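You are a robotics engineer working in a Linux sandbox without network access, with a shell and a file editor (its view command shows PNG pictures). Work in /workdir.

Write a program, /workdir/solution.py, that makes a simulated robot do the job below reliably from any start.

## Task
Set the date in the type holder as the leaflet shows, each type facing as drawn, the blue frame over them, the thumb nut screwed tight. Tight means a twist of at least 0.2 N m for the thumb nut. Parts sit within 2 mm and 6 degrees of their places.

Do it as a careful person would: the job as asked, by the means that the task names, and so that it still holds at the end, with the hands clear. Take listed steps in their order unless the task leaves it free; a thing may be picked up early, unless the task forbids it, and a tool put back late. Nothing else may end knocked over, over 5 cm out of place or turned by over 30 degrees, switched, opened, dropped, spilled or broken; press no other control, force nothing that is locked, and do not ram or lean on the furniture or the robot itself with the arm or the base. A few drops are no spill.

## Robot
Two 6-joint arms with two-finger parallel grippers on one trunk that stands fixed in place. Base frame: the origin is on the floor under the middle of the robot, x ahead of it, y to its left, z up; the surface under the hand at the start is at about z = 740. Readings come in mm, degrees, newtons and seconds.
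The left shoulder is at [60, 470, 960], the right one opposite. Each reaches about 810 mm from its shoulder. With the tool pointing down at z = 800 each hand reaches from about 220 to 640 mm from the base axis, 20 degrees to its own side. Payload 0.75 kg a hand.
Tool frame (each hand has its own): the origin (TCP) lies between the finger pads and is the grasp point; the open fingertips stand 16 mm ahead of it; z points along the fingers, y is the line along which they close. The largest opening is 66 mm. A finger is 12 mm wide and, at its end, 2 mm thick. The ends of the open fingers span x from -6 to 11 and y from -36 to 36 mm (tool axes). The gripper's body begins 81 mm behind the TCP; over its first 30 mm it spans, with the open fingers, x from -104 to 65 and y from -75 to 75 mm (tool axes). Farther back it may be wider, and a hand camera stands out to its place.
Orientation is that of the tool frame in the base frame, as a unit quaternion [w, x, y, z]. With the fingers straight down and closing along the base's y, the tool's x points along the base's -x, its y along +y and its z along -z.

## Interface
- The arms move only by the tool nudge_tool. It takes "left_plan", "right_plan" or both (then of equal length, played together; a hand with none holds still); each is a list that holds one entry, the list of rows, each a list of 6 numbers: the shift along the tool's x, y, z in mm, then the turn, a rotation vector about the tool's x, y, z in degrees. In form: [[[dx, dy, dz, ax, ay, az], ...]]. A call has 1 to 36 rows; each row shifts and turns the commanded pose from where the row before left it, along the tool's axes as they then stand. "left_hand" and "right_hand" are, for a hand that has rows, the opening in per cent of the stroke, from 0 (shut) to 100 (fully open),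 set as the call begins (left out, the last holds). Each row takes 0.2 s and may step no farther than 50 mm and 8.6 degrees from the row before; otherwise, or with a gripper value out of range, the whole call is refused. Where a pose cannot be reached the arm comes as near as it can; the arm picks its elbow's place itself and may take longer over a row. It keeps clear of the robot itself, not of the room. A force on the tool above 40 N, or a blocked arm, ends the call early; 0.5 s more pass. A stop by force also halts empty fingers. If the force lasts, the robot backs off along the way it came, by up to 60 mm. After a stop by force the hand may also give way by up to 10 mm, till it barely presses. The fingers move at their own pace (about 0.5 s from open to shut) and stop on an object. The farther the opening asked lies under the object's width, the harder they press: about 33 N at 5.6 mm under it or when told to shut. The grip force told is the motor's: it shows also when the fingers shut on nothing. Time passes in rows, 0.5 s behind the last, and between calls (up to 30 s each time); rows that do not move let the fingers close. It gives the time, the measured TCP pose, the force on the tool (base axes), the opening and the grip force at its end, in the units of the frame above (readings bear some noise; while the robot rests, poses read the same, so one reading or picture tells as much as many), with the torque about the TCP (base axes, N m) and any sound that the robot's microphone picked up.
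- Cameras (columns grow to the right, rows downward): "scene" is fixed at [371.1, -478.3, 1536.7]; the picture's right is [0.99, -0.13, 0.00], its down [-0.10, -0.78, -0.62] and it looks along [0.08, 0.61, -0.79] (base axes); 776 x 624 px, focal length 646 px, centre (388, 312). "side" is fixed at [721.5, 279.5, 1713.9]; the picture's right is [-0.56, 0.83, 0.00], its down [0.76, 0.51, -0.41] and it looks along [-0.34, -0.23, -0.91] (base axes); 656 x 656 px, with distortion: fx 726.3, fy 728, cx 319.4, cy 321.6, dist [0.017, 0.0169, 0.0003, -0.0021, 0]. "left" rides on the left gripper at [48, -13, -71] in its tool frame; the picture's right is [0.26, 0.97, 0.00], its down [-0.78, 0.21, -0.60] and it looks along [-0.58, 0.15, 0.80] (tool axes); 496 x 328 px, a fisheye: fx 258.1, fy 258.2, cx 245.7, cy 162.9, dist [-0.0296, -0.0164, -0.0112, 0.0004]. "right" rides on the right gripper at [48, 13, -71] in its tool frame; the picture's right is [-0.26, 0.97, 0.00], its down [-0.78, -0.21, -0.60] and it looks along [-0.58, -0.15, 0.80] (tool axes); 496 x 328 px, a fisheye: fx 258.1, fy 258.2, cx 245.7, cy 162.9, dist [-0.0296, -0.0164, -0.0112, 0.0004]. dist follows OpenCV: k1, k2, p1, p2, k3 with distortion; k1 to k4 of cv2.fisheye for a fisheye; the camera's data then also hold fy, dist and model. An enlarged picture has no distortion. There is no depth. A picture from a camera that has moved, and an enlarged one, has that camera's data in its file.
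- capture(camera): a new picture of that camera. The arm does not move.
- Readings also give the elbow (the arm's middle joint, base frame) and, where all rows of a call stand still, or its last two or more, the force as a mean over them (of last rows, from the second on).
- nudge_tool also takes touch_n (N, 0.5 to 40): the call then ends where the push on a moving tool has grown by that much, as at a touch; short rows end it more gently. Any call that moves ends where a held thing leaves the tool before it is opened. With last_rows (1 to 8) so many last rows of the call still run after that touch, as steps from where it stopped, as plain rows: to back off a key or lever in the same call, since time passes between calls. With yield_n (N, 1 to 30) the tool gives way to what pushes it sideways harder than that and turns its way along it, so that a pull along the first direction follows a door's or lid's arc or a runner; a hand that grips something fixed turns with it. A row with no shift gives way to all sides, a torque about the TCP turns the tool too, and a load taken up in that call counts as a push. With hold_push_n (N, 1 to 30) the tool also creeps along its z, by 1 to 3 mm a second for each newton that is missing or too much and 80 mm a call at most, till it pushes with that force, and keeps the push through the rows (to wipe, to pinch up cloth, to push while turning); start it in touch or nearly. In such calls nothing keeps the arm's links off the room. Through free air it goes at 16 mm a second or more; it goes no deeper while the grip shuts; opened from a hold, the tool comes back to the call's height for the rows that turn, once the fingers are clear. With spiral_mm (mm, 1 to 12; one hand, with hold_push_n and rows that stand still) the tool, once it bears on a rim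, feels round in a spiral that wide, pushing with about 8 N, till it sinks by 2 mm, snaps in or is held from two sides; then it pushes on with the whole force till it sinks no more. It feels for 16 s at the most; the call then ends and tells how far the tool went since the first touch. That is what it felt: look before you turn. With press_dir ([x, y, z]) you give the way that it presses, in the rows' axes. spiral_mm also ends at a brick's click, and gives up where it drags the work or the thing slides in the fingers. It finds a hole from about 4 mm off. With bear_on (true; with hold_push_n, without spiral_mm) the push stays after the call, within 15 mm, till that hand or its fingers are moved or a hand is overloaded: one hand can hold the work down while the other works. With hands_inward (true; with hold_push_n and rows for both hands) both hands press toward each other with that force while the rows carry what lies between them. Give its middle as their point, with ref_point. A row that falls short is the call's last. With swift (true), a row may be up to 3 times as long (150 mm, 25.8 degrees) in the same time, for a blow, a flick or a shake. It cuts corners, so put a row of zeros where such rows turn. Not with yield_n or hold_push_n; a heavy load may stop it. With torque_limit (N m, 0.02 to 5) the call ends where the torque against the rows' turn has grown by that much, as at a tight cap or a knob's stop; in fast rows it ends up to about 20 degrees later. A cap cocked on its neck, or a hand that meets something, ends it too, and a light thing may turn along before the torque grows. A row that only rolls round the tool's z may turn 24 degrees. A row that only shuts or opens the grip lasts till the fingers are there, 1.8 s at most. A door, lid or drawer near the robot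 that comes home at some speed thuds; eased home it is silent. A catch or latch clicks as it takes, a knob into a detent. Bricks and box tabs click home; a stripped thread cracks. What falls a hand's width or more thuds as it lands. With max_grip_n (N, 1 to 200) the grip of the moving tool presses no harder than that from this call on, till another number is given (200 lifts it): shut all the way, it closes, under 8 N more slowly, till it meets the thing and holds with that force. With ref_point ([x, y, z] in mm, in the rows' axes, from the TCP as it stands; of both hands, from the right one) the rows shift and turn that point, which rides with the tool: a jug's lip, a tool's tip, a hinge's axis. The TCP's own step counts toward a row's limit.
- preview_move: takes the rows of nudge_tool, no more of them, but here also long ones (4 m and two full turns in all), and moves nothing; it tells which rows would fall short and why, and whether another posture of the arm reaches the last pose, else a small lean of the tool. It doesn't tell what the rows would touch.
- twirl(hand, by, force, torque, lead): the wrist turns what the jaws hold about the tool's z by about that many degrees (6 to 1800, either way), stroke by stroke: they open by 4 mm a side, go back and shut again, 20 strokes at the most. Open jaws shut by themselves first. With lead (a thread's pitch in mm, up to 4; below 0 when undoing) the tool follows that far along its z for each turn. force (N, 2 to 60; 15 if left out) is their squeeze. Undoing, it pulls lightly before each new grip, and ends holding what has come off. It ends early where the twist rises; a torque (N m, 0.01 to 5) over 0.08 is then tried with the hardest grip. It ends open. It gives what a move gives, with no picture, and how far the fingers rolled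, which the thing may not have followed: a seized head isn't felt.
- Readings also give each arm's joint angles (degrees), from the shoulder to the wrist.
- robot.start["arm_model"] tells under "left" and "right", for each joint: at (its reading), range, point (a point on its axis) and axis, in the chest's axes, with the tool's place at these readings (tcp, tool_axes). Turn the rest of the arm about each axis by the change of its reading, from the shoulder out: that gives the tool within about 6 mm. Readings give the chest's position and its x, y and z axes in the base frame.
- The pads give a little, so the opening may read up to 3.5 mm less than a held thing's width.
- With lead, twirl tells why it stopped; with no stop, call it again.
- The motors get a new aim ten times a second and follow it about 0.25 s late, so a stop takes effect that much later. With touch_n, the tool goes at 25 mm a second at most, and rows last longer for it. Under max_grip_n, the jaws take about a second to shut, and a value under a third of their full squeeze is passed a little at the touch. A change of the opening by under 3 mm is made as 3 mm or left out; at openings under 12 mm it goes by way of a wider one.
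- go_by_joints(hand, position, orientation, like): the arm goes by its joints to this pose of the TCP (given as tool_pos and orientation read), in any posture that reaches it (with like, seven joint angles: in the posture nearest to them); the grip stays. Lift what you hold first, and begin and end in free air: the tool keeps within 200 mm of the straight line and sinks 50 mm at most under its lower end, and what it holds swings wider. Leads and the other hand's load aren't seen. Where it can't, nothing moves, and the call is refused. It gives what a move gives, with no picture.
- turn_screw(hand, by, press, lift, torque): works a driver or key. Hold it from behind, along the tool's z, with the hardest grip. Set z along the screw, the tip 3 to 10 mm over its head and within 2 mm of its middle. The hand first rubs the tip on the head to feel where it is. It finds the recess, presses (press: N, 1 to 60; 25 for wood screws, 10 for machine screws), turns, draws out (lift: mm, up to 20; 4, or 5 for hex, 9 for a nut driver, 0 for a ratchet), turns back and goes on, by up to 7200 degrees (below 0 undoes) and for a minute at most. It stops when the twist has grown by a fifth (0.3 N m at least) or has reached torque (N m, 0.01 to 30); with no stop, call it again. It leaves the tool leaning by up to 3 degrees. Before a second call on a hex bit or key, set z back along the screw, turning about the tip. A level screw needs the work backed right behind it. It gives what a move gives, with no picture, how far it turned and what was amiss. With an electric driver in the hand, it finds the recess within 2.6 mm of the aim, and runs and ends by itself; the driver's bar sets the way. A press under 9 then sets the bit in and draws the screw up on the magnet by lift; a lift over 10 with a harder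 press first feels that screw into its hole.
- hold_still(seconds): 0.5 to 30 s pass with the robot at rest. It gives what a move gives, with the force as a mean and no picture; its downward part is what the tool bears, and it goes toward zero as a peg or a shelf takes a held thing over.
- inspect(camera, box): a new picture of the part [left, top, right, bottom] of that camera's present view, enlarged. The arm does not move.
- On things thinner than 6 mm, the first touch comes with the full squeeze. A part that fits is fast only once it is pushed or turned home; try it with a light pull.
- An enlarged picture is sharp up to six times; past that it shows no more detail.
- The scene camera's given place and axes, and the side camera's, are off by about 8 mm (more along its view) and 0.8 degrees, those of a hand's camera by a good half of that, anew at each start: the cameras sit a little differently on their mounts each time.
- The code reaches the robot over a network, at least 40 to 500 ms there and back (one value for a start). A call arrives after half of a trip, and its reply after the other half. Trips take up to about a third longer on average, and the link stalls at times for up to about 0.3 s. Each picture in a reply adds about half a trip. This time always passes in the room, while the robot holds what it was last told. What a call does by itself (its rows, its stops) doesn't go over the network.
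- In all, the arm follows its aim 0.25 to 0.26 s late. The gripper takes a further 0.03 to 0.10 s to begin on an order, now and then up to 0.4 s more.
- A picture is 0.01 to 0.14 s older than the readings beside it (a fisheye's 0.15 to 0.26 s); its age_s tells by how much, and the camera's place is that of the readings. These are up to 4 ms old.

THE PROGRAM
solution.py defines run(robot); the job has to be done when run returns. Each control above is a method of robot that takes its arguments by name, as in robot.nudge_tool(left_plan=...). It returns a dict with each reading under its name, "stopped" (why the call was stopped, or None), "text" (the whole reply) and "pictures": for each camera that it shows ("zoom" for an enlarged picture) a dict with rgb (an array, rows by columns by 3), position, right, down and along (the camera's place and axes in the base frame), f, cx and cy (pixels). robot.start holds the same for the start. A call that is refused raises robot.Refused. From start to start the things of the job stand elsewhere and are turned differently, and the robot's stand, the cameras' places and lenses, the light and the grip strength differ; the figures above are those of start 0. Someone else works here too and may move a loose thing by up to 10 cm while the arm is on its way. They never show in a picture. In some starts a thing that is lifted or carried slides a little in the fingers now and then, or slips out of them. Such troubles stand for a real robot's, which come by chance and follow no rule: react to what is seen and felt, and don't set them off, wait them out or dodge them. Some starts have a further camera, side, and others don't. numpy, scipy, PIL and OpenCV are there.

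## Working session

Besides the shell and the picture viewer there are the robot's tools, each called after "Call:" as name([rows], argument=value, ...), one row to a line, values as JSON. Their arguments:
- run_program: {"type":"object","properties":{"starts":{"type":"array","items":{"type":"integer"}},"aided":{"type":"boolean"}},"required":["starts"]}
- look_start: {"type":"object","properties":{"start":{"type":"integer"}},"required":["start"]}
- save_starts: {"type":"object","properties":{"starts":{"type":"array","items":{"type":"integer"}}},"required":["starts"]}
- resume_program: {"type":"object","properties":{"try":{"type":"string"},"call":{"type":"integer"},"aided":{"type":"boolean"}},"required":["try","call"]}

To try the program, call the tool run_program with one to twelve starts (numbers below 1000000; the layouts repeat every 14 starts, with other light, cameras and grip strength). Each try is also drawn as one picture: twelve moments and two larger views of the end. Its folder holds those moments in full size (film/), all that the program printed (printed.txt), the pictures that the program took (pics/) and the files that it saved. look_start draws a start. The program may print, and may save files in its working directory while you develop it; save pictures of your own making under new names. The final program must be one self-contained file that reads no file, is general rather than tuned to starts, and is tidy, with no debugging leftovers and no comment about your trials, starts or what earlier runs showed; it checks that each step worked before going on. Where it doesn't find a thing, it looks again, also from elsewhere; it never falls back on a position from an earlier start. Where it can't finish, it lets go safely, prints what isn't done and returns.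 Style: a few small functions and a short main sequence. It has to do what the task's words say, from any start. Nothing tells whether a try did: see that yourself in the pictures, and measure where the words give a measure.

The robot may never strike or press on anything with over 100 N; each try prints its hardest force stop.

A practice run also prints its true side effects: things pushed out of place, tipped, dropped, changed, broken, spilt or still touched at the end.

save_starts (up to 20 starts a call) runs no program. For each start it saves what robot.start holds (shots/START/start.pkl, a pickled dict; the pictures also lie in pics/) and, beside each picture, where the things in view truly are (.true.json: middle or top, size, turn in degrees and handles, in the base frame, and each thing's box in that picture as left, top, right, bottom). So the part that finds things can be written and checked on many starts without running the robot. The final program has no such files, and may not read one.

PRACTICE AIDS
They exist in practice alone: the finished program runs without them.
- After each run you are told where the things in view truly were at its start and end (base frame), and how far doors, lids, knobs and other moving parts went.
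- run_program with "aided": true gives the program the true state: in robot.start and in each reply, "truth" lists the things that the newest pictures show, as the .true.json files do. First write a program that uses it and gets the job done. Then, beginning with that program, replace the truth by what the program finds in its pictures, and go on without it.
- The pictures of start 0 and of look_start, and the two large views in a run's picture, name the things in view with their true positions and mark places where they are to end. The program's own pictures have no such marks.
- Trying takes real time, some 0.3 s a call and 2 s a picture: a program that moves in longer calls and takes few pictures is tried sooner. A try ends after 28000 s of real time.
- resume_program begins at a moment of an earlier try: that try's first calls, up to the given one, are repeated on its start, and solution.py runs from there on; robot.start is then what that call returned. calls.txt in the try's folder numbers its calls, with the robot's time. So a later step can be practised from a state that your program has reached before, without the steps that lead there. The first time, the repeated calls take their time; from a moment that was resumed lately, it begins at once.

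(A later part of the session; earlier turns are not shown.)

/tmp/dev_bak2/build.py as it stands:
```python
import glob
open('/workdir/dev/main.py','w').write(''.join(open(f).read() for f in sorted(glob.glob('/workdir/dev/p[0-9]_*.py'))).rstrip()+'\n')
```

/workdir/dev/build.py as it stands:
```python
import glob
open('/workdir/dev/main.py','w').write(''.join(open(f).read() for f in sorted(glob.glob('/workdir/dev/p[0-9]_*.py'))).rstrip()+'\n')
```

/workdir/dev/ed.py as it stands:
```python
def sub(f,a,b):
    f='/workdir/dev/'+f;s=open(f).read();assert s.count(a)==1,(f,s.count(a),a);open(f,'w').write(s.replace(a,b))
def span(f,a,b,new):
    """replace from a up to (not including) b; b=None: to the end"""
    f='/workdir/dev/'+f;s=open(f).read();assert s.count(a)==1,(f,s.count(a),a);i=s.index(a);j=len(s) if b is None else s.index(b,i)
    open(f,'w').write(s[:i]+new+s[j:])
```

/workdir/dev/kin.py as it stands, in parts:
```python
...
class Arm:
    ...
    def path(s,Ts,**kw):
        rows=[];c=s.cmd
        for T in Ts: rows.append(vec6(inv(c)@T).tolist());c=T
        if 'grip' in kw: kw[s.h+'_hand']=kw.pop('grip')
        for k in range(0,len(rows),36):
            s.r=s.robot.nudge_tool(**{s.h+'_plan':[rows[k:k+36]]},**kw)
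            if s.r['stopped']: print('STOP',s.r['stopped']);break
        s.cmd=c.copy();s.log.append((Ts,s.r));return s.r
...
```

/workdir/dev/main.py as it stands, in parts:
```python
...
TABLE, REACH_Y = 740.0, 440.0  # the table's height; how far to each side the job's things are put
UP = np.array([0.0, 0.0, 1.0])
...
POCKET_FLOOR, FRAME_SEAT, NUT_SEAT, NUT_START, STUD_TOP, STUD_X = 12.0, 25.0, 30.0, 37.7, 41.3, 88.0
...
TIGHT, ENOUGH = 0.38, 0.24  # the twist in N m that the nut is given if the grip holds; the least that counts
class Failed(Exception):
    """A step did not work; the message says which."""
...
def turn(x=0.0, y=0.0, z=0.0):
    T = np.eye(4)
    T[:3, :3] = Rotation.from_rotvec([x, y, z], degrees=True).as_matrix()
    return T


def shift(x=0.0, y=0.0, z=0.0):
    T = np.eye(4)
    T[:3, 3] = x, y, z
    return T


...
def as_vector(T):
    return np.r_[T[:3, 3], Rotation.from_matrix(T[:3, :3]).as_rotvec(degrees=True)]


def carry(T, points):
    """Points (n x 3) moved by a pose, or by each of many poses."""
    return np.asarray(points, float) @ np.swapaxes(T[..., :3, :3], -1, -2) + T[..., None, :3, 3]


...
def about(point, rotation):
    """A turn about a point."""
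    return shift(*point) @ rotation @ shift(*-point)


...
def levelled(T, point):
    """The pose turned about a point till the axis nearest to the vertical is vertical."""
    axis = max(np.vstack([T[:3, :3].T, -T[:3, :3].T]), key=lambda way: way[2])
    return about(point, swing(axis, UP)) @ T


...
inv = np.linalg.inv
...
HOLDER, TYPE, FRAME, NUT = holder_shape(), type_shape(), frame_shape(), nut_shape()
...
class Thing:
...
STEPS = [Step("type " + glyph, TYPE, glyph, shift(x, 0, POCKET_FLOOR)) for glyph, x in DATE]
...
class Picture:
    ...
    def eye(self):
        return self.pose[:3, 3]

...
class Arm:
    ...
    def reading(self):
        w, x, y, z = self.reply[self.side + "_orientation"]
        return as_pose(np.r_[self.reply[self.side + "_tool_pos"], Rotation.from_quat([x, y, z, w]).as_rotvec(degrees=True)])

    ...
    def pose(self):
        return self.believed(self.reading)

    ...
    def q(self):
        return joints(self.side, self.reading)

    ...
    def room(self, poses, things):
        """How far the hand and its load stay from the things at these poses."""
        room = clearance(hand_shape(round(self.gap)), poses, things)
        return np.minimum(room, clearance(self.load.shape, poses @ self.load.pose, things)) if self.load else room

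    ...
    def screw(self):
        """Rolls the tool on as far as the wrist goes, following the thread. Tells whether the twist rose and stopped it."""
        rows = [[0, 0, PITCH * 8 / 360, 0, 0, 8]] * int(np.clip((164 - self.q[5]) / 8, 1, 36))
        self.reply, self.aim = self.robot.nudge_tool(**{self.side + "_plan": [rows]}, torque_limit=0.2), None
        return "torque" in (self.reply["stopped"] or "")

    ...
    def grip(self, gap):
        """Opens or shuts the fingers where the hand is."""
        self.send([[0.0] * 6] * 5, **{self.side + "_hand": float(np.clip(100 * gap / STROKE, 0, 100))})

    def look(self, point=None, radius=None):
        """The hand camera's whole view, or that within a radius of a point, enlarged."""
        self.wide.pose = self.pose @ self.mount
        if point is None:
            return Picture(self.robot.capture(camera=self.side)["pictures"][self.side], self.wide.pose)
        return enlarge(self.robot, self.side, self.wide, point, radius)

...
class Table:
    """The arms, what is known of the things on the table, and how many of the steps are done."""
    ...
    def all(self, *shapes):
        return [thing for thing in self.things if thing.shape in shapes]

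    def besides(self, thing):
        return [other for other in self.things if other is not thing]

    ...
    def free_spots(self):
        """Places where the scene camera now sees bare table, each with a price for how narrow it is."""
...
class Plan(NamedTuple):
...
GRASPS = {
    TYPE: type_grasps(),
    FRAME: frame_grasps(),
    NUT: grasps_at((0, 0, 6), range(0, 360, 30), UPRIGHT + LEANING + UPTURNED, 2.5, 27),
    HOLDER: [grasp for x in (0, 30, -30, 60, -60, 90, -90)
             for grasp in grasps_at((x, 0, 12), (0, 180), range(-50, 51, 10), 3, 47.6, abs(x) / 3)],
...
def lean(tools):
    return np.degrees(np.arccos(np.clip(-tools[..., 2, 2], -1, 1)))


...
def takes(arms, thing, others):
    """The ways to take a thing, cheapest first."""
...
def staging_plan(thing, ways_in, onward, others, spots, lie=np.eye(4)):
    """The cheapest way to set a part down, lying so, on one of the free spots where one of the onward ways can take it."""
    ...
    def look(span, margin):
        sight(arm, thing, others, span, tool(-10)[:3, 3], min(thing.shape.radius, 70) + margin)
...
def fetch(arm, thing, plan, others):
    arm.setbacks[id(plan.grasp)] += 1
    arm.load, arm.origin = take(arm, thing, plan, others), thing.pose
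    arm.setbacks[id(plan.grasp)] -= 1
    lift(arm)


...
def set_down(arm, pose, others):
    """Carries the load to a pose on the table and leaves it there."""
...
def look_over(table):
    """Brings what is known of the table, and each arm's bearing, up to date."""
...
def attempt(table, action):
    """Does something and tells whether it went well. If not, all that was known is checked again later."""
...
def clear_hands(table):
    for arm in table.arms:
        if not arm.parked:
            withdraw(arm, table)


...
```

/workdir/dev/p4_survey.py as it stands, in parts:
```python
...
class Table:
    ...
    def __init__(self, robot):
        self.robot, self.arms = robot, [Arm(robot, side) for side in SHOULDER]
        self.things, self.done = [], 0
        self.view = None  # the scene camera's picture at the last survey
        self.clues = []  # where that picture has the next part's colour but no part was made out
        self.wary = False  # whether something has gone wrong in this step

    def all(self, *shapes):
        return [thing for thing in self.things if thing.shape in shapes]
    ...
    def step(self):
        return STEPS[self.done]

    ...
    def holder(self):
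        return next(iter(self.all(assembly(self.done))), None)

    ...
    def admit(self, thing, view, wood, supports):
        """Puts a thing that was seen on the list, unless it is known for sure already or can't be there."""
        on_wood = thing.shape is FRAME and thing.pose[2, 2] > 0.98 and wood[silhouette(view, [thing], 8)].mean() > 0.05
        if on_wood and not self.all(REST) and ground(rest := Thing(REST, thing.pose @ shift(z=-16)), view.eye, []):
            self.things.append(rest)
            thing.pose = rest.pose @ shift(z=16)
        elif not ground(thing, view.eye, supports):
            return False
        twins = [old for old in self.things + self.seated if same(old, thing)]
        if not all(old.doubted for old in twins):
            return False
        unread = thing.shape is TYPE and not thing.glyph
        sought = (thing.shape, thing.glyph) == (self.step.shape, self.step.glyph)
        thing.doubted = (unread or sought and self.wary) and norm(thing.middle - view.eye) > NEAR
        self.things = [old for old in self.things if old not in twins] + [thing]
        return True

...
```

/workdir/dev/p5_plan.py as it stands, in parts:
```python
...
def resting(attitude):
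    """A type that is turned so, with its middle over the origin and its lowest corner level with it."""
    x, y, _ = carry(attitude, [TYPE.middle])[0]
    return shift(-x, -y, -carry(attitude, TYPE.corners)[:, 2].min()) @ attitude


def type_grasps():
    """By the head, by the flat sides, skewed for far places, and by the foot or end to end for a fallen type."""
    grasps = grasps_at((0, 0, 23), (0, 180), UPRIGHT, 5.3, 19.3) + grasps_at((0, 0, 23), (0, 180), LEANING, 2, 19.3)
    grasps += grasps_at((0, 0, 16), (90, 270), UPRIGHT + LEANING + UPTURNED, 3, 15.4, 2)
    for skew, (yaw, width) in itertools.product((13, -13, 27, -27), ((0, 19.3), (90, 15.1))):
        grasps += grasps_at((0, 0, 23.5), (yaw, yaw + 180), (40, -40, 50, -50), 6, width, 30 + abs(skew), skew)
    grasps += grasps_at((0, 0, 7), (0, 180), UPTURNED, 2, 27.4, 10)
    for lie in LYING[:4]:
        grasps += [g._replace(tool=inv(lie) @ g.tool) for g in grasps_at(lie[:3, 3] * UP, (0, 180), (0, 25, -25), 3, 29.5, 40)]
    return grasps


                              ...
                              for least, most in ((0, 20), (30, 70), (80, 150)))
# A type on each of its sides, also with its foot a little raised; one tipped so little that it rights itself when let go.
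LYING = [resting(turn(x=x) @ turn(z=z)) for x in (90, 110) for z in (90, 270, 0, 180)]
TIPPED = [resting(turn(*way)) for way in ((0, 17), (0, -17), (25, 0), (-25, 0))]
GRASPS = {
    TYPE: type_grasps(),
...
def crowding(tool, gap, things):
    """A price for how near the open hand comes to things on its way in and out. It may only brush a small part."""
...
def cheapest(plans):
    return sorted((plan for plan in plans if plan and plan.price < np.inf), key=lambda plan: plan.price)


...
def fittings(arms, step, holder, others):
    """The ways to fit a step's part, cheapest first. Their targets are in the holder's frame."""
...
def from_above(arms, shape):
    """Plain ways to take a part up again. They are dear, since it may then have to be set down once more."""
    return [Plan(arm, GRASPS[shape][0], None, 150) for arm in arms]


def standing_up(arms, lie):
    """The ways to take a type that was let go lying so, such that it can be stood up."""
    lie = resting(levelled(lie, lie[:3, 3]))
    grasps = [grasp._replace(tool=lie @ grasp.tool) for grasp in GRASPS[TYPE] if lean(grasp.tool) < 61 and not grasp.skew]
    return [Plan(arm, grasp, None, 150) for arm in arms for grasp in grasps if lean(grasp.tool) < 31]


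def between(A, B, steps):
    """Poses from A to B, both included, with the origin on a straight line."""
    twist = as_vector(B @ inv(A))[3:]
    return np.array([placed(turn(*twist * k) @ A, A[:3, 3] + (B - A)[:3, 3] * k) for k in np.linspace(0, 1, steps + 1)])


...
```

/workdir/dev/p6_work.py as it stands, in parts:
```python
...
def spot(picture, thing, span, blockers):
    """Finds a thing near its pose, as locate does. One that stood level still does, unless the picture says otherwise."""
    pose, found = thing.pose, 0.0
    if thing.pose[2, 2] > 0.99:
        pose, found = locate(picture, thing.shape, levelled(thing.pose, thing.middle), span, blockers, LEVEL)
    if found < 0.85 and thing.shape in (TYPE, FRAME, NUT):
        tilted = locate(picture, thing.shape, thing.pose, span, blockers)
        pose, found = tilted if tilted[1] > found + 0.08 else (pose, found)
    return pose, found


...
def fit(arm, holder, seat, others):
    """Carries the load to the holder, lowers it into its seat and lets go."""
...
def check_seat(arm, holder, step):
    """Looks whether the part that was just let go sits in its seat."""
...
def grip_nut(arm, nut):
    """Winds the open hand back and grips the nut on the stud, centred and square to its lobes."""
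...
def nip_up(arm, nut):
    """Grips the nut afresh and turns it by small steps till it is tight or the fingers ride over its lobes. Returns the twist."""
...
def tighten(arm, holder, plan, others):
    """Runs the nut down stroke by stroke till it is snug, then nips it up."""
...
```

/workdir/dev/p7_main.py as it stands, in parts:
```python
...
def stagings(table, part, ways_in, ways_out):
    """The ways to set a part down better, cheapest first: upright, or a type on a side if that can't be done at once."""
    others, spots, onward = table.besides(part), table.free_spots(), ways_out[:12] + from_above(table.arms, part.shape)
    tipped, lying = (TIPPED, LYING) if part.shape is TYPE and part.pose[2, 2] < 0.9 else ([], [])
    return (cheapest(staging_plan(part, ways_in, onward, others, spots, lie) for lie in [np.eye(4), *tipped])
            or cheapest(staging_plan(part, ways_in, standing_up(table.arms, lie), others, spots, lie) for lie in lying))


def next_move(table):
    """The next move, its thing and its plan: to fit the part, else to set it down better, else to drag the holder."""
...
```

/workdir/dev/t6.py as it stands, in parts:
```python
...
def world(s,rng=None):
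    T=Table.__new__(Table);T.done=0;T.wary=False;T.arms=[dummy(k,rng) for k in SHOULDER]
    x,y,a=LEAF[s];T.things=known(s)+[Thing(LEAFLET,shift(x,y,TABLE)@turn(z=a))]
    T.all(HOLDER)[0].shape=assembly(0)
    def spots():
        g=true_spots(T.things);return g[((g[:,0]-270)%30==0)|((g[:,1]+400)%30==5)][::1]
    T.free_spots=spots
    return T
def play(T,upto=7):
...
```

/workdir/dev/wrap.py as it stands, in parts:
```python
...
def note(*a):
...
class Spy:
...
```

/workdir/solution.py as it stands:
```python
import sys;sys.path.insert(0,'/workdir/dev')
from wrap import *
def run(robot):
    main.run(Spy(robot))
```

```bash
cd /workdir; cat > dev/flip_test.py <<'E'
import sys,os;sys.path.insert(0,"/workdir/dev")
from wrap import *
def run(robot):
    STEPS[:]=STEPS[-1:]
    table=Table(Spy(robot));clear_hands(table);look_over(table)
    nut=table.all(NUT)[0];others=table.besides(nut)
    EDGE=shift(z=13.5)@turn(x=90)@shift(z=-6);FLIP=shift(z=12)@turn(x=180)
    for lie in (EDGE,FLIP):
        gs=[g._replace(tool=lie@g.tool) for g in GRASPS[NUT] if lie is FLIP and lean(lie@g.tool)<31 or lean(FLIP@g.tool)<51 and lean(lie@g.tool)<51]
        onward=[Plan(a,g,None,0) for a in table.arms for g in gs]
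        ways=[w for w in takes(table.arms,nut,others) if abs((lie@w.grasp.tool)[2,1])<.1]
        plan=staging_plan(nut,ways,onward,others,table.free_spots(),lie)
        print(plan.arm.side,round(plan.price),as_vector(plan.target),lean(nut.pose@plan.grasp.tool),lean(plan.target@plan.grasp.tool))
        fetch(plan.arm,nut,plan,others);set_down(plan.arm,plan.target,others);nut.pose=plan.target
        plan.arm.look(nut.middle,40)
        clear_hands(table)
    for k in range(3):
        if table.done==0: attempt(table,advance);clear_hands(table)
    print('done',table.done)
E
cp dev/flip_test.py solution.py; cat > /tmp/f1.py <<'E'
from t6 import *
for s in (2,3,10):
    table=world(s);nut=table.all(NUT)[0];others=table.besides(nut)
    EDGE=shift(z=13.5)@turn(x=90)@shift(z=-6);FLIP=shift(z=12)@turn(x=180)
    for lie in (EDGE,FLIP):
        gs=[g._replace(tool=lie@g.tool) for g in GRASPS[NUT] if lie is FLIP and lean(lie@g.tool)<31 or lean(FLIP@g.tool)<51 and lean(lie@g.tool)<51]
        onward=[Plan(a,g,None,0) for a in table.arms for g in gs]
        ways=[w for w in takes(table.arms,nut,others) if abs((lie@w.grasp.tool)[2,1])<.1]
        plan=staging_plan(nut,ways,onward,others,table.free_spots(),lie)
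        if not plan: print(s,'none',len(ways));break
        print(s,plan.arm.side,round(plan.price),as_vector(plan.target),lean(nut.pose@plan.grasp.tool),lean(plan.target@plan.grasp.tool));nut.pose=plan.target
E
dev/py /tmp/f1.py
```

```text
2 none 16
3 right 140 [420.  -49.  753.5  90.    0.    0. ] 39.99999999999999 49.99999999999998
3 left 185 [390.   20.  752.   61.6 169.1   0. ] 50.000000000000014 39.999999999999986
10 none 9
```

Call:
run_program(starts=[129], aided=true)

```text
start 129: the program ran to its end; ended at 796 s after 328 calls; force stops 0; side effects: none; picture: runs/044_start129/film.png
truly, at the start (base frame, mm): type holder middle [338.0, 169.0, 761.0], turned 61.0 degrees; figure one type middle [621.0, -396.0, 755.0], turned -112.0 degrees; letter kay type middle [419.0, -416.0, 755.0], turned -76.0 degrees; figure two type middle [391.0, -262.0, 755.0], turned -138.0 degrees; figure seven type middle [554.0, -157.0, 755.0], turned -73.0 degrees; figure two type middle [454.0, -370.0, 763.0], turned -28.0 degrees; blue clamp frame middle [576.0, 237.0, 758.0], turned -100.0 degrees; thumb nut middle [508.0, -12.0, 746.0], turned 127.0 degrees; figure five type middle [456.0, -220.0, 763.0], turned -84.0 degrees; type board middle [492.0, -285.0, 744.0], turned -84.0 degrees; figure three type middle [521.0, -282.0, 763.0], turned -84.0 degrees; frame rest middle [576.0, 237.0, 748.0], turned -100.0 degrees; date type leaflet middle [755.0, -130.0, 873.0], turned -94.0 degrees
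truly, at the end (base frame, mm): type holder middle [338.0, 170.0, 761.0], turned 62.0 degrees; figure one type middle [621.0, -396.0, 755.0], turned -112.0 degrees; letter kay type middle [419.0, -416.0, 755.0], turned -76.0 degrees; figure two type middle [391.0, -262.0, 755.0], turned -138.0 degrees; figure seven type middle [554.0, -157.0, 755.0], turned -73.0 degrees; figure two type middle [454.0, -370.0, 763.0], turned -28.0 degrees; blue clamp frame middle [576.0, 237.0, 758.0], turned -100.0 degrees; thumb nut middle [395.0, 276.0, 771.0], turned 149.0 degrees; figure five type middle [456.0, -220.0, 763.0], turned -84.0 degrees; type board middle [492.0, -285.0, 744.0], turned -84.0 degrees
left 126 [430.  -46.  753.5   0.  127.3 127.3] 49.99999999995446 39.99999999999999
right 185 [370.    0.  752.  177.3  31.3   0. ] 50.000000000000014 39.99999999999999
Setback: the nut did not get tight.
Setback: a part was not found.
Setback: a part was not found.
done 0
```

```bash
cd /workdir; R=runs/044_start129; grep -v examine $R/log.txt | tail -n +12 | cut -c1-130 | grep "stroke\|set down\|press\|FAILED\|nip\|grip\|MOVE" | head -40; ls $R/pics | grep zoom.png | sed -n '18,34p' | tr '\n' ' '
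```

```text
[55] set down 7 2.97
[76] grip 25.10 27 [ 0.8  0.2  0.3 -0.1  0.2  0.2]
[82] set down 7 -1.54
[90] MOVE 0 fit NUT None [367.5   5.1 746. ] left 16.12 0.00 27 [ 88.    0.   37.7   0.    0.  -30. ]
[102] grip 25.10 27 [ 1.2 -1.4 -0.   0.5 -0.1 -0.1]
[111] press 1.56 [-0.6  0.2  1.6  0.1  0.1 -0.2]
[112] press -4.64 [ 0.1  0.1 -4.6 -0.1  0.1 -0.2]
[128] stroke -5.17 False 27.00 156.62 [394.1 275.4 783.7] [-2.3, -1.3, 7.0]
[136] stroke -5.49 False 25.10 144.02 [395.2 274.6 783.7] [1.0, -1.1, -0.2]
[145] stroke -5.44 False 25.10 157.50 [394.9 275.5 785. ] [-2.0, -0.4, 0.0]
[153] stroke -5.65 False 25.10 138.71 [394.8 275.2 786. ] [0.0, -0.1, -0.2]
[161] stroke -5.52 False 27.00 134.23 [394.  274.7 783.9] [0.2, -0.4, 1.1]
[169] stroke -5.56 False 27.00 151.56 [394.4 274.9 785.2] [0.2, 0.1, 0.1]
[177] stroke -5.40 False 25.10 138.29 [394.3 274.7 786.2] [-1.5, 0.0, 0.8]
[184] stroke -5.48 False 25.10 149.65 [394.7 275.  783.7] [1.6, -1.8, 7.4]
[194] stroke -5.48 False 26.20 130.04 [394.5 274.7 785.5] [1.1, -1.2, -0.5]
[201] stroke -5.48 False 25.10 147.44 [393.9 275.3 784.1] [-1.3, -0.7, 3.1]
[213] stroke -5.49 False 27.00 140.47 [393.6 275.5 784.4] [0.8, -1.7, 0.0]
[221] stroke -5.43 False 25.10 127.73 [394.5 275.6 785.5] [-0.5, -1.5, 0.4]
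[228] stroke -5.38 False 25.10 137.64 [394.7 275.6 786.9] [0.9, -1.2, 0.3]
[236] stroke -5.55 False 25.10 149.99 [394.  275.8 783.9] [-0.4, -1.6, -0.6]
[237] FAILED the nut did not get tight
[288] FAILED a part was not found
[328] FAILED a part was not found
052_zoom.png 065_zoom.png 073_zoom.png 082_zoom.png 085_zoom.png 088_zoom.png 100_zoom.png 107_zoom.png 112_zoom.png 115_zoom.png 118_zoom.png 123_zoom.png 129_zoom.png 131_zoom.png 134_zoom.png 146_zoom.png 149_zoom.png 
```

View /workdir/runs/044_start129/film.png

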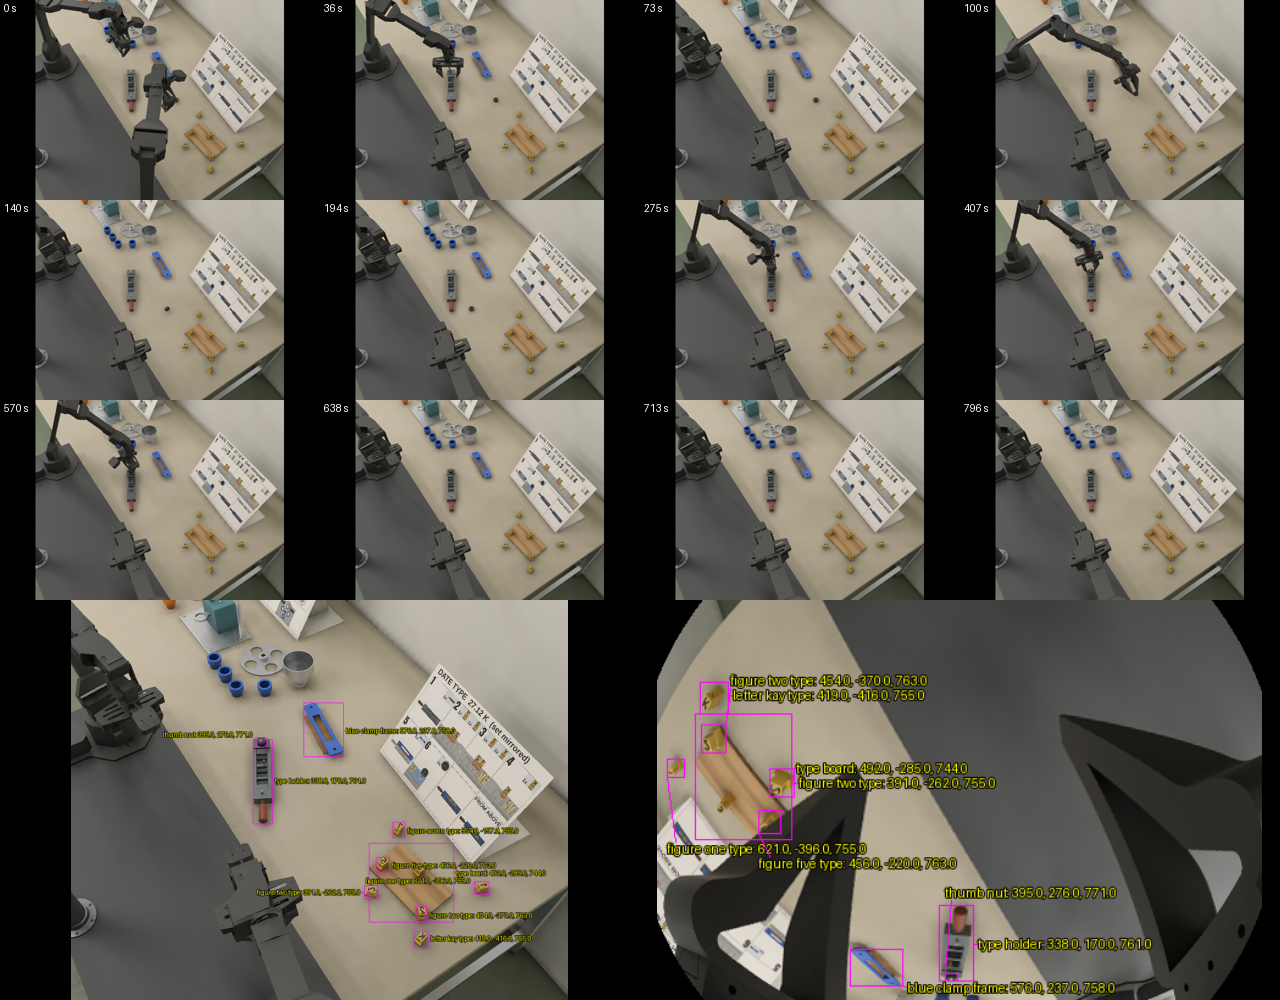

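```bash
cd /workdir/dev; sed -n '/^def tighten/,$p' p6_work.py; sed -n '/^def stagings/,/^def next_move/p;/^def advance/,/^def withdraw/p' p7_main.py | cut -c1-150; grep -n "resting\|LYING\|TIPPED" p[0-9]_*.py | cut -c1-160
```

```text
def tighten(arm, holder, plan, others):
    """Runs the nut down stroke by stroke till it is snug, then nips it up."""
    def look(span, radius):
        point = carry(holder.pose, [(STUD_X / 2, 0, FRAME_SEAT)])[0]
        sight(arm, holder, [Thing(NUT, holder.pose @ plan.target)], span, point, radius)
    tool = plan.target @ plan.grasp.tool
    arm.grip(41)
    arm.travel(holder.pose @ shift(z=STAND_OFF + 15) @ tool, others)
    look(30, 110)
    arm.settle(holder.pose @ shift(z=20) @ tool, 1.5)
    look(7, 80)
    nut = Thing(NUT, holder.pose @ plan.target)
    for _ in range(14):
        grip_nut(arm, nut)
        snug = arm.screw()
        note("stroke", nut.pose[2, 3] - holder.pose[2, 3] - NUT_SEAT, snug, arm.gap, arm.q[5], arm.reading[:3, 3], arm.reply[arm.side + "_contact_force"])
        arm.grip(41)
        if snug and nip_up(arm, nut) > ENOUGH and nut.pose[2, 3] - holder.pose[2, 3] < NUT_SEAT + 4.5:
            return
    raise Failed("the nut did not get tight")
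def stagings(table, part, ways_in, ways_out):
    """The ways to set a part down better, cheapest first: upright, or a type on a side if that can't be done at once."""
    others, spots, onward = table.besides(part), table.free_spots(), ways_out[:12] + from_above(table.arms, part.shape)
    tipped, lying = (TIPPED, LYING) if part.shape is TYPE and part.pose[2, 2] < 0.9 else ([], [])
    return (cheapest(staging_plan(part, ways_in, onward, others, spots, lie) for lie in [np.eye(4), *tipped])
            or cheapest(staging_plan(part, ways_in, standing_up(table.arms, lie), others, spots, lie) for lie in lying))


def next_move(table):
def advance(table):
    """Looks at the table and makes one move toward the next step."""
    look_over(table)
    holder, step = table.holder, table.step
    for part in candidates(table):
        if step.shape is not NUT and part.glyph == step.glyph and sits(part, holder.pose @ step.seat):
            return table.tick_off(part)
    move, thing, plan = next_move(table)
    note("MOVE", table.done, move.__name__, thing.shape, thing.glyph, thing.middle, plan.arm.side, plan.price, lean(thing.pose @ plan.grasp.tool), pla
    arm = plan.arm
    others = table.things = table.besides(thing)
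    if move is drag:
        return drag(arm, holder, plan, others)
    if move is not tighten:
        fetch(arm, thing, plan, others)
        if move is set_down:
            return set_down(arm, plan.target, others)
        fit(arm, holder, plan.target, others)
    if step.shape is NUT:
        tighten(arm, holder, plan, others)
    else:
        check_seat(arm, holder, step)
    table.tick_off(thing)


def withdraw(arm, table):
p2_vision.py:157:    """Finds a resting shape within about span mm and a few degrees of a pose; returns as fit_edges does."""
p5_plan.py:31:def resting(attitude):
p5_plan.py:44:    for lie in LYING[:4]:
p5_plan.py:63:LYING = [resting(turn(x=x) @ turn(z=z)) for x in (90, 110) for z in (90, 270, 0, 180)]
p5_plan.py:64:TIPPED = [resting(turn(*way)) for way in ((0, 17), (0, -17), (25, 0), (-25, 0))]
p5_plan.py:179:    lie = resting(levelled(lie, lie[:3, 3]))
p6_work.py:30:    """Finds a resting thing, and the load, in the hand camera's picture of what lies within a radius of a point."""
p7_main.py:52:    tipped, lying = (TIPPED, LYING) if part.shape is TYPE and part.pose[2, 2] < 0.9 else ([], [])
```

```bash
cd /workdir/dev; cat > /tmp/e6.py <<'E'
from ed import *
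span('p5_plan.py','def resting(attitude):','def type_grasps','''def resting(shape, attitude):
    """A part that is turned so, with its middle over the origin and its lowest corner level with it."""
    x, y, _ = carry(attitude, [shape.middle])[0]
    return shift(-x, -y, -carry(attitude, shape.corners)[:, 2].min()) @ attitude


''')
sub('p5_plan.py','LYING = [resting(turn(x=x)','LYING = [resting(TYPE, turn(x=x)')
sub('p5_plan.py','''TIPPED = [resting(turn(*way)) for way in ((0, 17), (0, -17), (25, 0), (-25, 0))]
''','''TIPPED = [resting(TYPE, turn(*way)) for way in ((0, 17), (0, -17), (25, 0), (-25, 0))]
ON_EDGE = [resting(NUT, turn(x=90) @ twin) for twin in NUT.twins]
''')
span('p5_plan.py','def standing_up(','def between','''def standing_up(arms, shape, lie):
    """The ways to take a part that was let go lying so, such that it can be stood up."""
    lie, most = resting(shape, levelled(lie, lie[:3, 3])), 61 if shape is TYPE else 51
    tools = [(grasp, lie @ grasp.tool) for grasp in GRASPS[shape] if lean(grasp.tool) < most and not grasp.skew]
    return [Plan(arm, grasp._replace(tool=tool), None, 150) for arm in arms for grasp, tool in tools if lean(tool) < 92 - most]


''')
span('p7_main.py','def stagings(','def next_move','''def stagings(table, part, ways_in, ways_out):
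    """The ways to set a part down better, cheapest first: upright, or on a side if that can't be done at once."""
    shape, others, spots = part.shape, table.besides(part), table.free_spots()
    fallen, onward = part.pose[2, 2] < 0.9, ways_out[:12] + from_above(table.arms, shape)
    upright = [np.eye(4)] + (TIPPED if fallen and shape is TYPE else [])
    sides = {TYPE: LYING, FRAME: [], NUT: ON_EDGE}[shape] if fallen else []
    return (cheapest(staging_plan(part, ways_in, onward, others, spots, lie) for lie in upright)
            or cheapest(staging_plan(part, ways_in, standing_up(table.arms, shape, lie), others, spots, lie) for lie in sides))


''')
sub('p7_main.py','''            return set_down(arm, plan.target, others)
        fit(arm, holder, plan.target, others)
    if step.shape is NUT:
        tighten(arm, holder, plan, others)
    else:
        check_seat(arm, holder, step)
''','''            set_down(arm, plan.target, others)
            table.nut_top = plan.target[:3, 2] if step.shape is NUT else UP
            return
        fit(arm, holder, plan.target, others)
    if step.shape is not NUT:
        check_seat(arm, holder, step)
    elif not tighten(arm, holder, plan, others):
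        slid_down = arm.origin[2, 3] - holder.pose[2, 3] < NUT_SEAT + 3
        table.nut_top = -UP if slid_down else UP
        raise Failed("the nut does not take the thread" + slid_down * ", so it is turned over")
''')
sub('p6_work.py','''    """Runs the nut down stroke by stroke till it is snug, then nips it up."""
''','''    """Runs the nut down stroke by stroke till it is snug, then nips it up. Tells whether it did.

    A nut that only ever spins is left in the fingers, to be taken off again.
    """
''')
span('p6_work.py','''    nut = Thing(NUT, holder.pose @ plan.target)
    for _ in range(14):''',None,'''    nut, snug = Thing(NUT, holder.pose @ plan.target), []
    for _ in range(14):
        grip_nut(arm, nut)
        snug.append(arm.screw())
        note("stroke", nut.pose[2, 3] - holder.pose[2, 3] - NUT_SEAT, snug[-1], arm.gap, arm.q[5], arm.reading[:3, 3], arm.reply[arm.side + "_contact_force"])
        arm.grip(41)
        if snug[-1] and nip_up(arm, nut) > ENOUGH and nut.pose[2, 3] - holder.pose[2, 3] < NUT_SEAT + 4.5:
            return True
    if any(snug):
        raise Failed("the nut did not get tight")
    grip_nut(arm, nut)
    arm.load, arm.origin = Thing(NUT, inv(arm.pose) @ nut.pose), nut.pose
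    return False


''')
sub('p6_work.py','''    if thing.pose[2, 2] > 0.99:
''','''    if abs(thing.pose[2, 2]) > 0.99:
''')
sub('p4_survey.py','''        self.wary = False  # whether something has gone wrong in this step
''','''        self.wary = False  # whether something has gone wrong in this step
        self.nut_top = UP  # which way the nut's top is taken to face, as its two faces look alike
''')
sub('p4_survey.py','''        unread = thing.shape is TYPE and not thing.glyph
''','''        if thing.shape is NUT and thing.pose[:3, 2] @ self.nut_top < -0.3:
            thing.pose = thing.pose @ about(NUT.middle, turn(x=180))
        unread = thing.shape is TYPE and not thing.glyph
''')
E
./py /tmp/e6.py; python3 build.py; cat > /tmp/f2.py <<'E'
from t6 import *
for s in range(14):
    T=world(s,np.random.default_rng(s));play(T,6);nut=T.all(NUT)[0];arm=None
    # as after taking it off the stud
    rest=T.besides(nut);out=[]
    for _ in range(3):
        ws=fittings(T.arms,STEPS[6],T.holder,rest)
        if ws: break
        move,t,plan=next_move(T);t.pose=plan.target
    way=ws[0];load=Thing(NUT,T.holder.pose@way.target)
    p=staging_plan(load,[way._replace(price=0)],from_above(T.arms,NUT),rest,T.free_spots())
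    nut.pose=p.target@about(NUT.middle,turn(x=180));t0=time.time()
    print(s,p.target[:2,3],*play(T),f'{time.time()-t0:.0f}s',flush=True)
E
./py /tmp/f2.py
```

```text
0 [360. 155.] NU_L269/40/50 NU~L78/40/50 NUL23/0/0!19 21s
1 [390. 380.] NU_L277/40/50 NU_L221/0/0 NU_L221/0/0 NU_L221/0/0 NU~L72/40/50 NUL16/0/0 97s
2 [420. 170.] NU_L281/40/50 NU~L82/50/40 NUL33/0/0 31s
3 [420. 350.] NU_L283/40/50 NU~L66/50/40 NUL17/0/0 31s
4 [ 390. -160.] NU_R334/50/40 NU~R61/50/40 NUR12/0/0 25s
5 [360.  80.] NU_R270/40/50 NU_R218/0/0 NU~L66/50/40 NUL12/0/0 42s
6 [330.  65.] NU_R272/40/50 NU~R87/40/50 NUL23/0/0!19 24s
7 [360.  35.] NU_L283/40/50 NU_L236/0/0 NU~L64/50/40 NUL15/0/0 46s
8 [390. 230.] NU_L266/40/50 NU_L218/0/0 NU~L66/50/40 NUL17/0/0 31s
Still running in the background as job /tmp/bash_jobs.1000/1a8b1f40e8c6 (pid 8932).
```

```bash
cd /workdir/dev; kill -- -$(cat /tmp/bash_jobs.1000/1a8b1f40e8c6/pid); cat > /tmp/e7.py <<'E'
from ed import *
span('p5_plan.py','def standing_up(','def between','''def standing_up(arms, shape, lie):
    """The ways to take a part that was let go lying so, such that it can be stood up."""
    def stands(grasp):
        tools = shift(450, 0, TABLE) @ np.array(STANDING[shape]) @ grasp.tool
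        return any(crowding(tool, grasp.opening, []) < np.inf for tool in tools if lean(tool) < 51)
    lie = resting(shape, levelled(lie, lie[:3, 3]))
    grasps = [grasp for grasp in GRASPS[shape] if lean(lie @ grasp.tool) < 51 and not grasp.skew and stands(grasp)]
    return [Plan(arm, grasp._replace(tool=lie @ grasp.tool), None, 150) for arm in arms for grasp in grasps]


''')
span('p5_plan.py',"# A type on each of its sides",'GRASPS = {','''# How parts may be let go on a side, and upright. A type may also be tipped so little that it rights itself.
LYING = {TYPE: [resting(TYPE, turn(x=x) @ turn(z=z)) for x in (90, 110) for z in (90, 270, 0, 180)],
         NUT: [resting(NUT, turn(x=90) @ twin) for twin in NUT.twins], FRAME: []}
STANDING = {TYPE: [resting(TYPE, turn(*way)) for way in ((0, 0), (0, 17), (0, -17), (25, 0), (-25, 0))],
            NUT: [np.eye(4)], FRAME: [np.eye(4)]}
''')
sub('p5_plan.py','for lie in LYING[:4]:','for lie in LYING[TYPE][:4]:')
sub('p7_main.py','''    fallen, onward = part.pose[2, 2] < 0.9, ways_out[:12] + from_above(table.arms, shape)
    upright = [np.eye(4)] + (TIPPED if fallen and shape is TYPE else [])
    sides = {TYPE: LYING, FRAME: [], NUT: ON_EDGE}[shape] if fallen else []
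''','''    upright, sides = (STANDING[shape], LYING[shape]) if part.pose[2, 2] < 0.9 else (STANDING[shape][:1], [])
    onward = ways_out[:12] + from_above(table.arms, shape)
''')
E
./py /tmp/e7.py; python3 build.py; sed -i 's/play(T,6);/T.things=[t for t in T.things if t.shape is not FRAME and (t.shape is not TYPE or t.glyph in "35")];T.holder.shape=assembly(6);T.done=6;/' /tmp/f2.py; timeout 550 ./py /tmp/f2.py; head -30 /tmp/x2.py
```

```text
0 [360. 155.] NU_L269/40/50 NU~L79/40/50 NUL23/0/0!19 14s
1 [390. 380.] NU_L275/40/50 NU~R68/50/40 NUL16/0/0 16s
2 [420. 170.] NU_L281/40/50 NU~L82/50/40 NUL33/0/0 18s
3 [420. 350.] NU_L283/40/50 NU~L66/50/40 NUL17/0/0 18s
4 [ 390. -160.] NU_R334/50/40 NU~R61/50/40 NUR12/0/0 15s
5 [360.  80.] NU_R271/40/50 NU~L73/40/50 NUL12/0/0 16s
6 [330.  65.] NU_R272/40/50 NU~R81/40/50 NUL23/0/0!19 15s
7 [360.  35.] NU_L287/40/50 NU~L64/50/40 NUL15/0/0 15s
8 [390. 230.] NU_L267/40/50 NU~L72/40/50 NUL17/0/0 24s
9 [ 480. -100.] shDRAGL6/0/0[ 24.  18. -12.] shDRAGL4/0/0[-19. -23.  -0.] shDRAGL4/0/0[19. 23. -0.] shDRAGL4/0/0[-19. -23.  -0.] shDRAGL4/0/0[19. 23. -0.] shDRAGL4/0/0[-19. -23.  -0.] shDRAGL4/0/0[19. 23. -0.] shDRAGL4/0/0[-19. -23.  -0.] shDRAGL4/0/0[19. 23. -0.] shDRAGL4/0/0[-19. -23.  -0.] shDRAGL4/0/0[19. 23. -0.] shDRAGL4/0/0[-19. -23.  -0.] shDRAGL4/0/0[19. 23. -0.] shDRAGL4/0/0[-19. -23.  -0.] shDRAGL4/0/0[19. 23. -0.] shDRAGL4/0/0[-19. -23.  -0.] shDRAGL4/0/0[19. 23. -0.] shDRAGL4/0/0[-19. -23.  -0.] shDRAGL4/0/0[19. 23. -0.] shDRAGL4/0/0[-19. -23.  -0.] shDRAGL4/0/0[19. 23. -0.] shDRAGL4/0/0[-19. -23.  -0.] shDRAGL4/0/0[19. 23. -0.] shDRAGL4/0/0[-19. -23.  -0.] shDRAGL4/0/0[19. 23. -0.] ENDLESS 116s
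10 [330. 245.] NU_L296/40/50!30 NU~L71/50/40 NUL22/0/0!20 16s
11 [450.  50.] NU_R307/40/50 NU~L76/40/50 NUL19/0/0 18s
12 [360. 110.] NU_L266/40/50 NU~L72/50/40 NUL23/0/0!19 18s
13 [390. -25.] NU_L295/40/50 NU~R68/50/40 NUR12/0/0 22s
from t6 import *
rng=np.random.default_rng(int(sys.argv[1]))
REST_=[LYING[0],LYING[1],LYING[2],LYING[3],shift(z=29.8)@turn(x=180),shift(z=13.6)@turn(x=104),shift(z=13.6)@turn(x=-104)]
for n in range(int(sys.argv[2])):
    s=rng.integers(14);T=world(s,rng);T.things=[t for t in T.things if t.shape is not TYPE or t.glyph in'35']
    li=rng.integers(7) if len(sys.argv)<4 else int(sys.argv[3])
    while 1:
        x,y=rng.uniform(260,600),rng.uniform(-350,350);t=Thing(TYPE,shift(x,y,TABLE)@turn(z=rng.uniform(0,360))@REST_[li],'2')
        if clearance(TYPE,t.pose[None],T.things,0)[0]>4: break
    T.things.append(t);out=[];t0=time.time()
    for _ in range(4):
        try: move,p,plan=next_move(T)
        except Failed: out.append('NOWAY');break
        target=T.holder.pose@plan.target if move is fit else plan.target
        out.append(f"{move.__name__}{plan.arm.side[0].upper()}{plan.price:.0f}/{lean(p.pose@plan.grasp.tool):.0f}/{lean(target@plan.grasp.tool):.0f}/t{np.degrees(np.arccos(min(1,target[2,2]))):.0f}")
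        if move is fit: break
        p.pose=target
        if move is set_down and -.5<target[2,2]<-.2: p.pose=shift(*target[:2,3],TABLE)@resting(levelled(target,target[:3,3]))
        if move is set_down and target[2,2]>.85:
            p.pose=levelled(target,target[:3,3]);p.pose[2,3]=TABLE
    print(s,li,round(x),round(y),f'{time.time()-t0:.0f}s',' '.join(out),flush=True)
```

```bash
cd /workdir/dev; cat > /tmp/e8.py <<'E'
from ed import *
span('p5_plan.py','def standing_up(','def between','''def turning(arms, shape, lie, goals):
    """The ways to take a part that was let go lying so, such that it can be let go as one of the goals lies."""
    def serves(grasp):
        tools = shift(450, 0, TABLE) @ np.array(goals) @ grasp.tool
        return any(crowding(tool, grasp.opening, []) < np.inf for tool in tools if lean(tool) < 51)
    lie = resting(shape, levelled(lie, lie[:3, 3]))
    grasps = [grasp for grasp in GRASPS[shape] if lean(lie @ grasp.tool) < 51 and not grasp.skew and serves(grasp)]
    return [Plan(arm, grasp._replace(tool=lie @ grasp.tool), None, 150) for arm in arms for grasp in grasps]


''')
sub('p5_plan.py','''for twin in NUT.twins], FRAME: []}''','''for twin in NUT.twins]}''')
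sub('p5_plan.py','''(25, 0), (-25, 0))],
            NUT: [np.eye(4)], FRAME: [np.eye(4)]}''','''(25, 0), (-25, 0))], NUT: [np.eye(4)]}''')
span('p7_main.py','def stagings(','def next_move','''def stagings(table, part, ways_in, ways_out):
    """The ways to set a part down better, cheapest first: upright, else on a side, else as it lies but with more room."""
    def plans(lies, goals=None):
        return cheapest(staging_plan(part, ways_in, turning(table.arms, shape, lie, goals) if goals else onward,
                                     table.besides(part), spots, lie) for lie in lies)
    shape, spots, onward = part.shape, table.free_spots(), ways_out[:12] + from_above(table.arms, part.shape)
    if shape is FRAME or part.pose[2, 2] > 0.9:
        return plans([np.eye(4)])
    return (plans(STANDING[shape]) or plans(LYING[shape], STANDING[shape])
            or plans([resting(shape, levelled(part.pose, part.middle))], LYING[shape]))


''')
E
./py /tmp/e8.py; python3 build.py; sed -i 's/for s in range(14):/for s in (9,4,1):/' /tmp/f2.py; timeout 250 ./py /tmp/f2.py; sed -i 's/LYING\[\([0-3]\)\]/LYING[TYPE][\1]/g; s/resting(levelled/resting(TYPE,levelled/' /tmp/x2.py; timeout 300 ./py /tmp/x2.py 5 22
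```

```text
9 [ 480. -100.] NU_R350/30/30 NU_R275/50/40 NU~R68/40/50 NUR12/0/0 26s
4 [ 390. -160.] NU_R334/50/40 NU~R61/50/40 NUR12/0/0 17s
1 [390. 380.] NU_L275/40/50 NU~R68/50/40 NUL16/0/0 18s
9 5 591 278 1s set_downL63/34/45/t25 fitR2/0/0/t0
1 2 266 145 4s set_downL273/25/25/t90 set_downL40/20/45/t25 fitL1/0/0/t0
0 3 432 4 12s set_downR303/20/0/t110 set_downL45/30/35/t25 fitL1/0/0/t0
10 0 418 -195 8s set_downR51/20/53/t17 fitL3/0/0/t0
9 0 368 -69 2s set_downR54/40/50/t0 fitR15/0/0/t0
11 2 308 19 9s dragL52/30/30/t0 set_downR40/10/55/t25 fitL1/0/0/t0
7 3 415 117 9s set_downL47/20/45/t25 fitR12/0/0/t0
2 2 277 -198 2s set_downR249/20/20/t90 set_downR48/20/45/t25 fitL1/0/0/t0
1 6 432 158 1s set_downL53/24/55/t25 fitL1/0/0/t0
10 2 451 -6 11s set_downL45/20/45/t25 fitL1/0/0/t0
12 1 345 -304 1s set_downR43/20/53/t17 fitR1/0/0/t0
8 4 578 -94 15s set_downR283/30/40/t110 set_downL47/20/53/t17 fitL1/0/0/t0
9 0 526 -124 1s set_downR56/20/53/t17 fitR9/0/0/t0
4 3 354 -189 5s set_downR34/50/40/t0 fitR1/0/0/t0
6 3 349 -14 1s set_downR40/10/55/t25 fitL1/0/0/t0
9 6 528 -115 1s set_downR62/24/55/t25 fitR12/0/0/t0
3 0 421 -18 7s set_downR63/30/43/t17 fitL1/0/0/t0
13 0 284 -240 8s set_downR59/20/53/t17 fitR17/10/10/t0
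10 5 330 332 1s set_downL50/24/55/t25 fitL1/0/0/t0
6 3 435 -302 6s set_downR52/40/50/t0 fitL1/0/0/t0
0 1 286 -201 8s set_downR318/20/0/t110 set_downR44/40/50/t0 fitL1/0/0/t0
1 2 283 -106 9s set_downR257/0/0/t90 set_downR40/20/45/t25 fitL1/0/0/t0
```

```bash
cd /workdir; python3 - <<'E'
s=open('dev/flip_test.py').read()
s=s.replace("    STEPS[:]=STEPS[-1:]\n","")
s=s[:s.index("    for k in range(3):")]+'''    table.things=others;tries=collections.Counter()
    while any(attempt(table, clear_hands) for _ in range(4)) and table.done < len(STEPS) and tries[table.done] < 16:
        tries[table.done] += 1
        attempt(table, advance)
    print('done',table.done)
'''
open('dev/flip_test.py','w').write(s)
E
cp dev/flip_test.py solution.py
```

```text
(no output)
```

Call:
run_program(starts=[129], aided=true)

```text
start 129: the program crashed; ended at 1399 s after 664 calls; force stops 0; side effects: date nut is still touched; picture: runs/045_start129/film.png
truly, at the start (base frame, mm): type holder middle [338.0, 169.0, 761.0], turned 61.0 degrees; figure one type middle [621.0, -396.0, 755.0], turned -112.0 degrees; letter kay type middle [419.0, -416.0, 755.0], turned -76.0 degrees; figure two type middle [391.0, -262.0, 755.0], turned -138.0 degrees; figure seven type middle [554.0, -157.0, 755.0], turned -73.0 degrees; figure two type middle [454.0, -370.0, 763.0], turned -28.0 degrees; blue clamp frame middle [576.0, 237.0, 758.0], turned -100.0 degrees; thumb nut middle [508.0, -12.0, 746.0], turned 127.0 degrees; figure five type middle [456.0, -220.0, 763.0], turned -84.0 degrees; type board middle [492.0, -285.0, 744.0], turned -84.0 degrees; figure three type middle [521.0, -282.0, 763.0], turned -84.0 degrees; frame rest middle [576.0, 237.0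, 748.0], turned -100.0 degrees; date type leaflet middle [755.0, -130.0, 873.0], turned -94.0 degrees
truly, at the end (base frame, mm): type holder middle [338.0, 170.0, 761.0], turned 61.0 degrees; figure one type middle [353.0, 197.0, 767.0], turned 61.0 degrees; letter kay type middle [332.0, 159.0, 767.0], turned 61.0 degrees; figure two type middle [375.0, 237.0, 767.0], turned 61.0 degrees; figure seven type middle [366.0, 221.0, 767.0], turned 61.0 degrees; figure two type middle [344.0, 181.0, 767.0], turned 61.0 degrees; blue clamp frame middle [354.0, 199.0, 768.0], turned -119.0 degrees; thumb nut middle [396.0, 275.0, 777.0], turned 81.0 degrees; frame rest middle [576.0, 237.0, 748.0], turned -100.0 degrees; blue dosing cup middle [515.0, 470.0, 758.0], turned -90.0 degrees; blue dosing cup middle [440.0, 515.0, 758.0], turned -90.0 degrees; steel hopper middle [625.0, 450.0, 786.0], turned -90.0 degrees; blue dosing cup middle [440.0, 590.0, 758.0], turned -90.0 degrees; cup wheel middle [585.0, 605.0, 751.0], turned -90.0 degrees; blue dosing cup middle [440.0, 665.0, 758.0], turned -90.0 degrees; figure five type middle [456.0, -220.0, 763.0], turned -84.0 degrees
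left 126 [430.  -46.  753.5   0.  127.3 127.3] 49.99999999995031 39.99999999999999
right 185 [370.   0. 752. 180.   0.   0.] 50.000000000000014 39.999999999999986
Setback: the part does not sit in its seat.
Traceback (most recent call last):
  File "solution.py", line 19, in run
    attempt(table, advance)
    ~~~~~~~^^^^^^^^^^^^^^^^
  File "/workdir/dev/main.py", line 1638, in attempt
    action(table)
    ~~~~~~^^^^^^^
  File "/workdir/dev/main.py", line 1610, in advance
    raise Failed("the nut does not take the thread" + slid_down * ", so it is turned over")
                                                      ~~~~~~~~~~^~~~~~~~~~~~~~~~~~~~~~~~~~
TypeError: can't multiply sequence by non-int of type 'numpy.bool'
```

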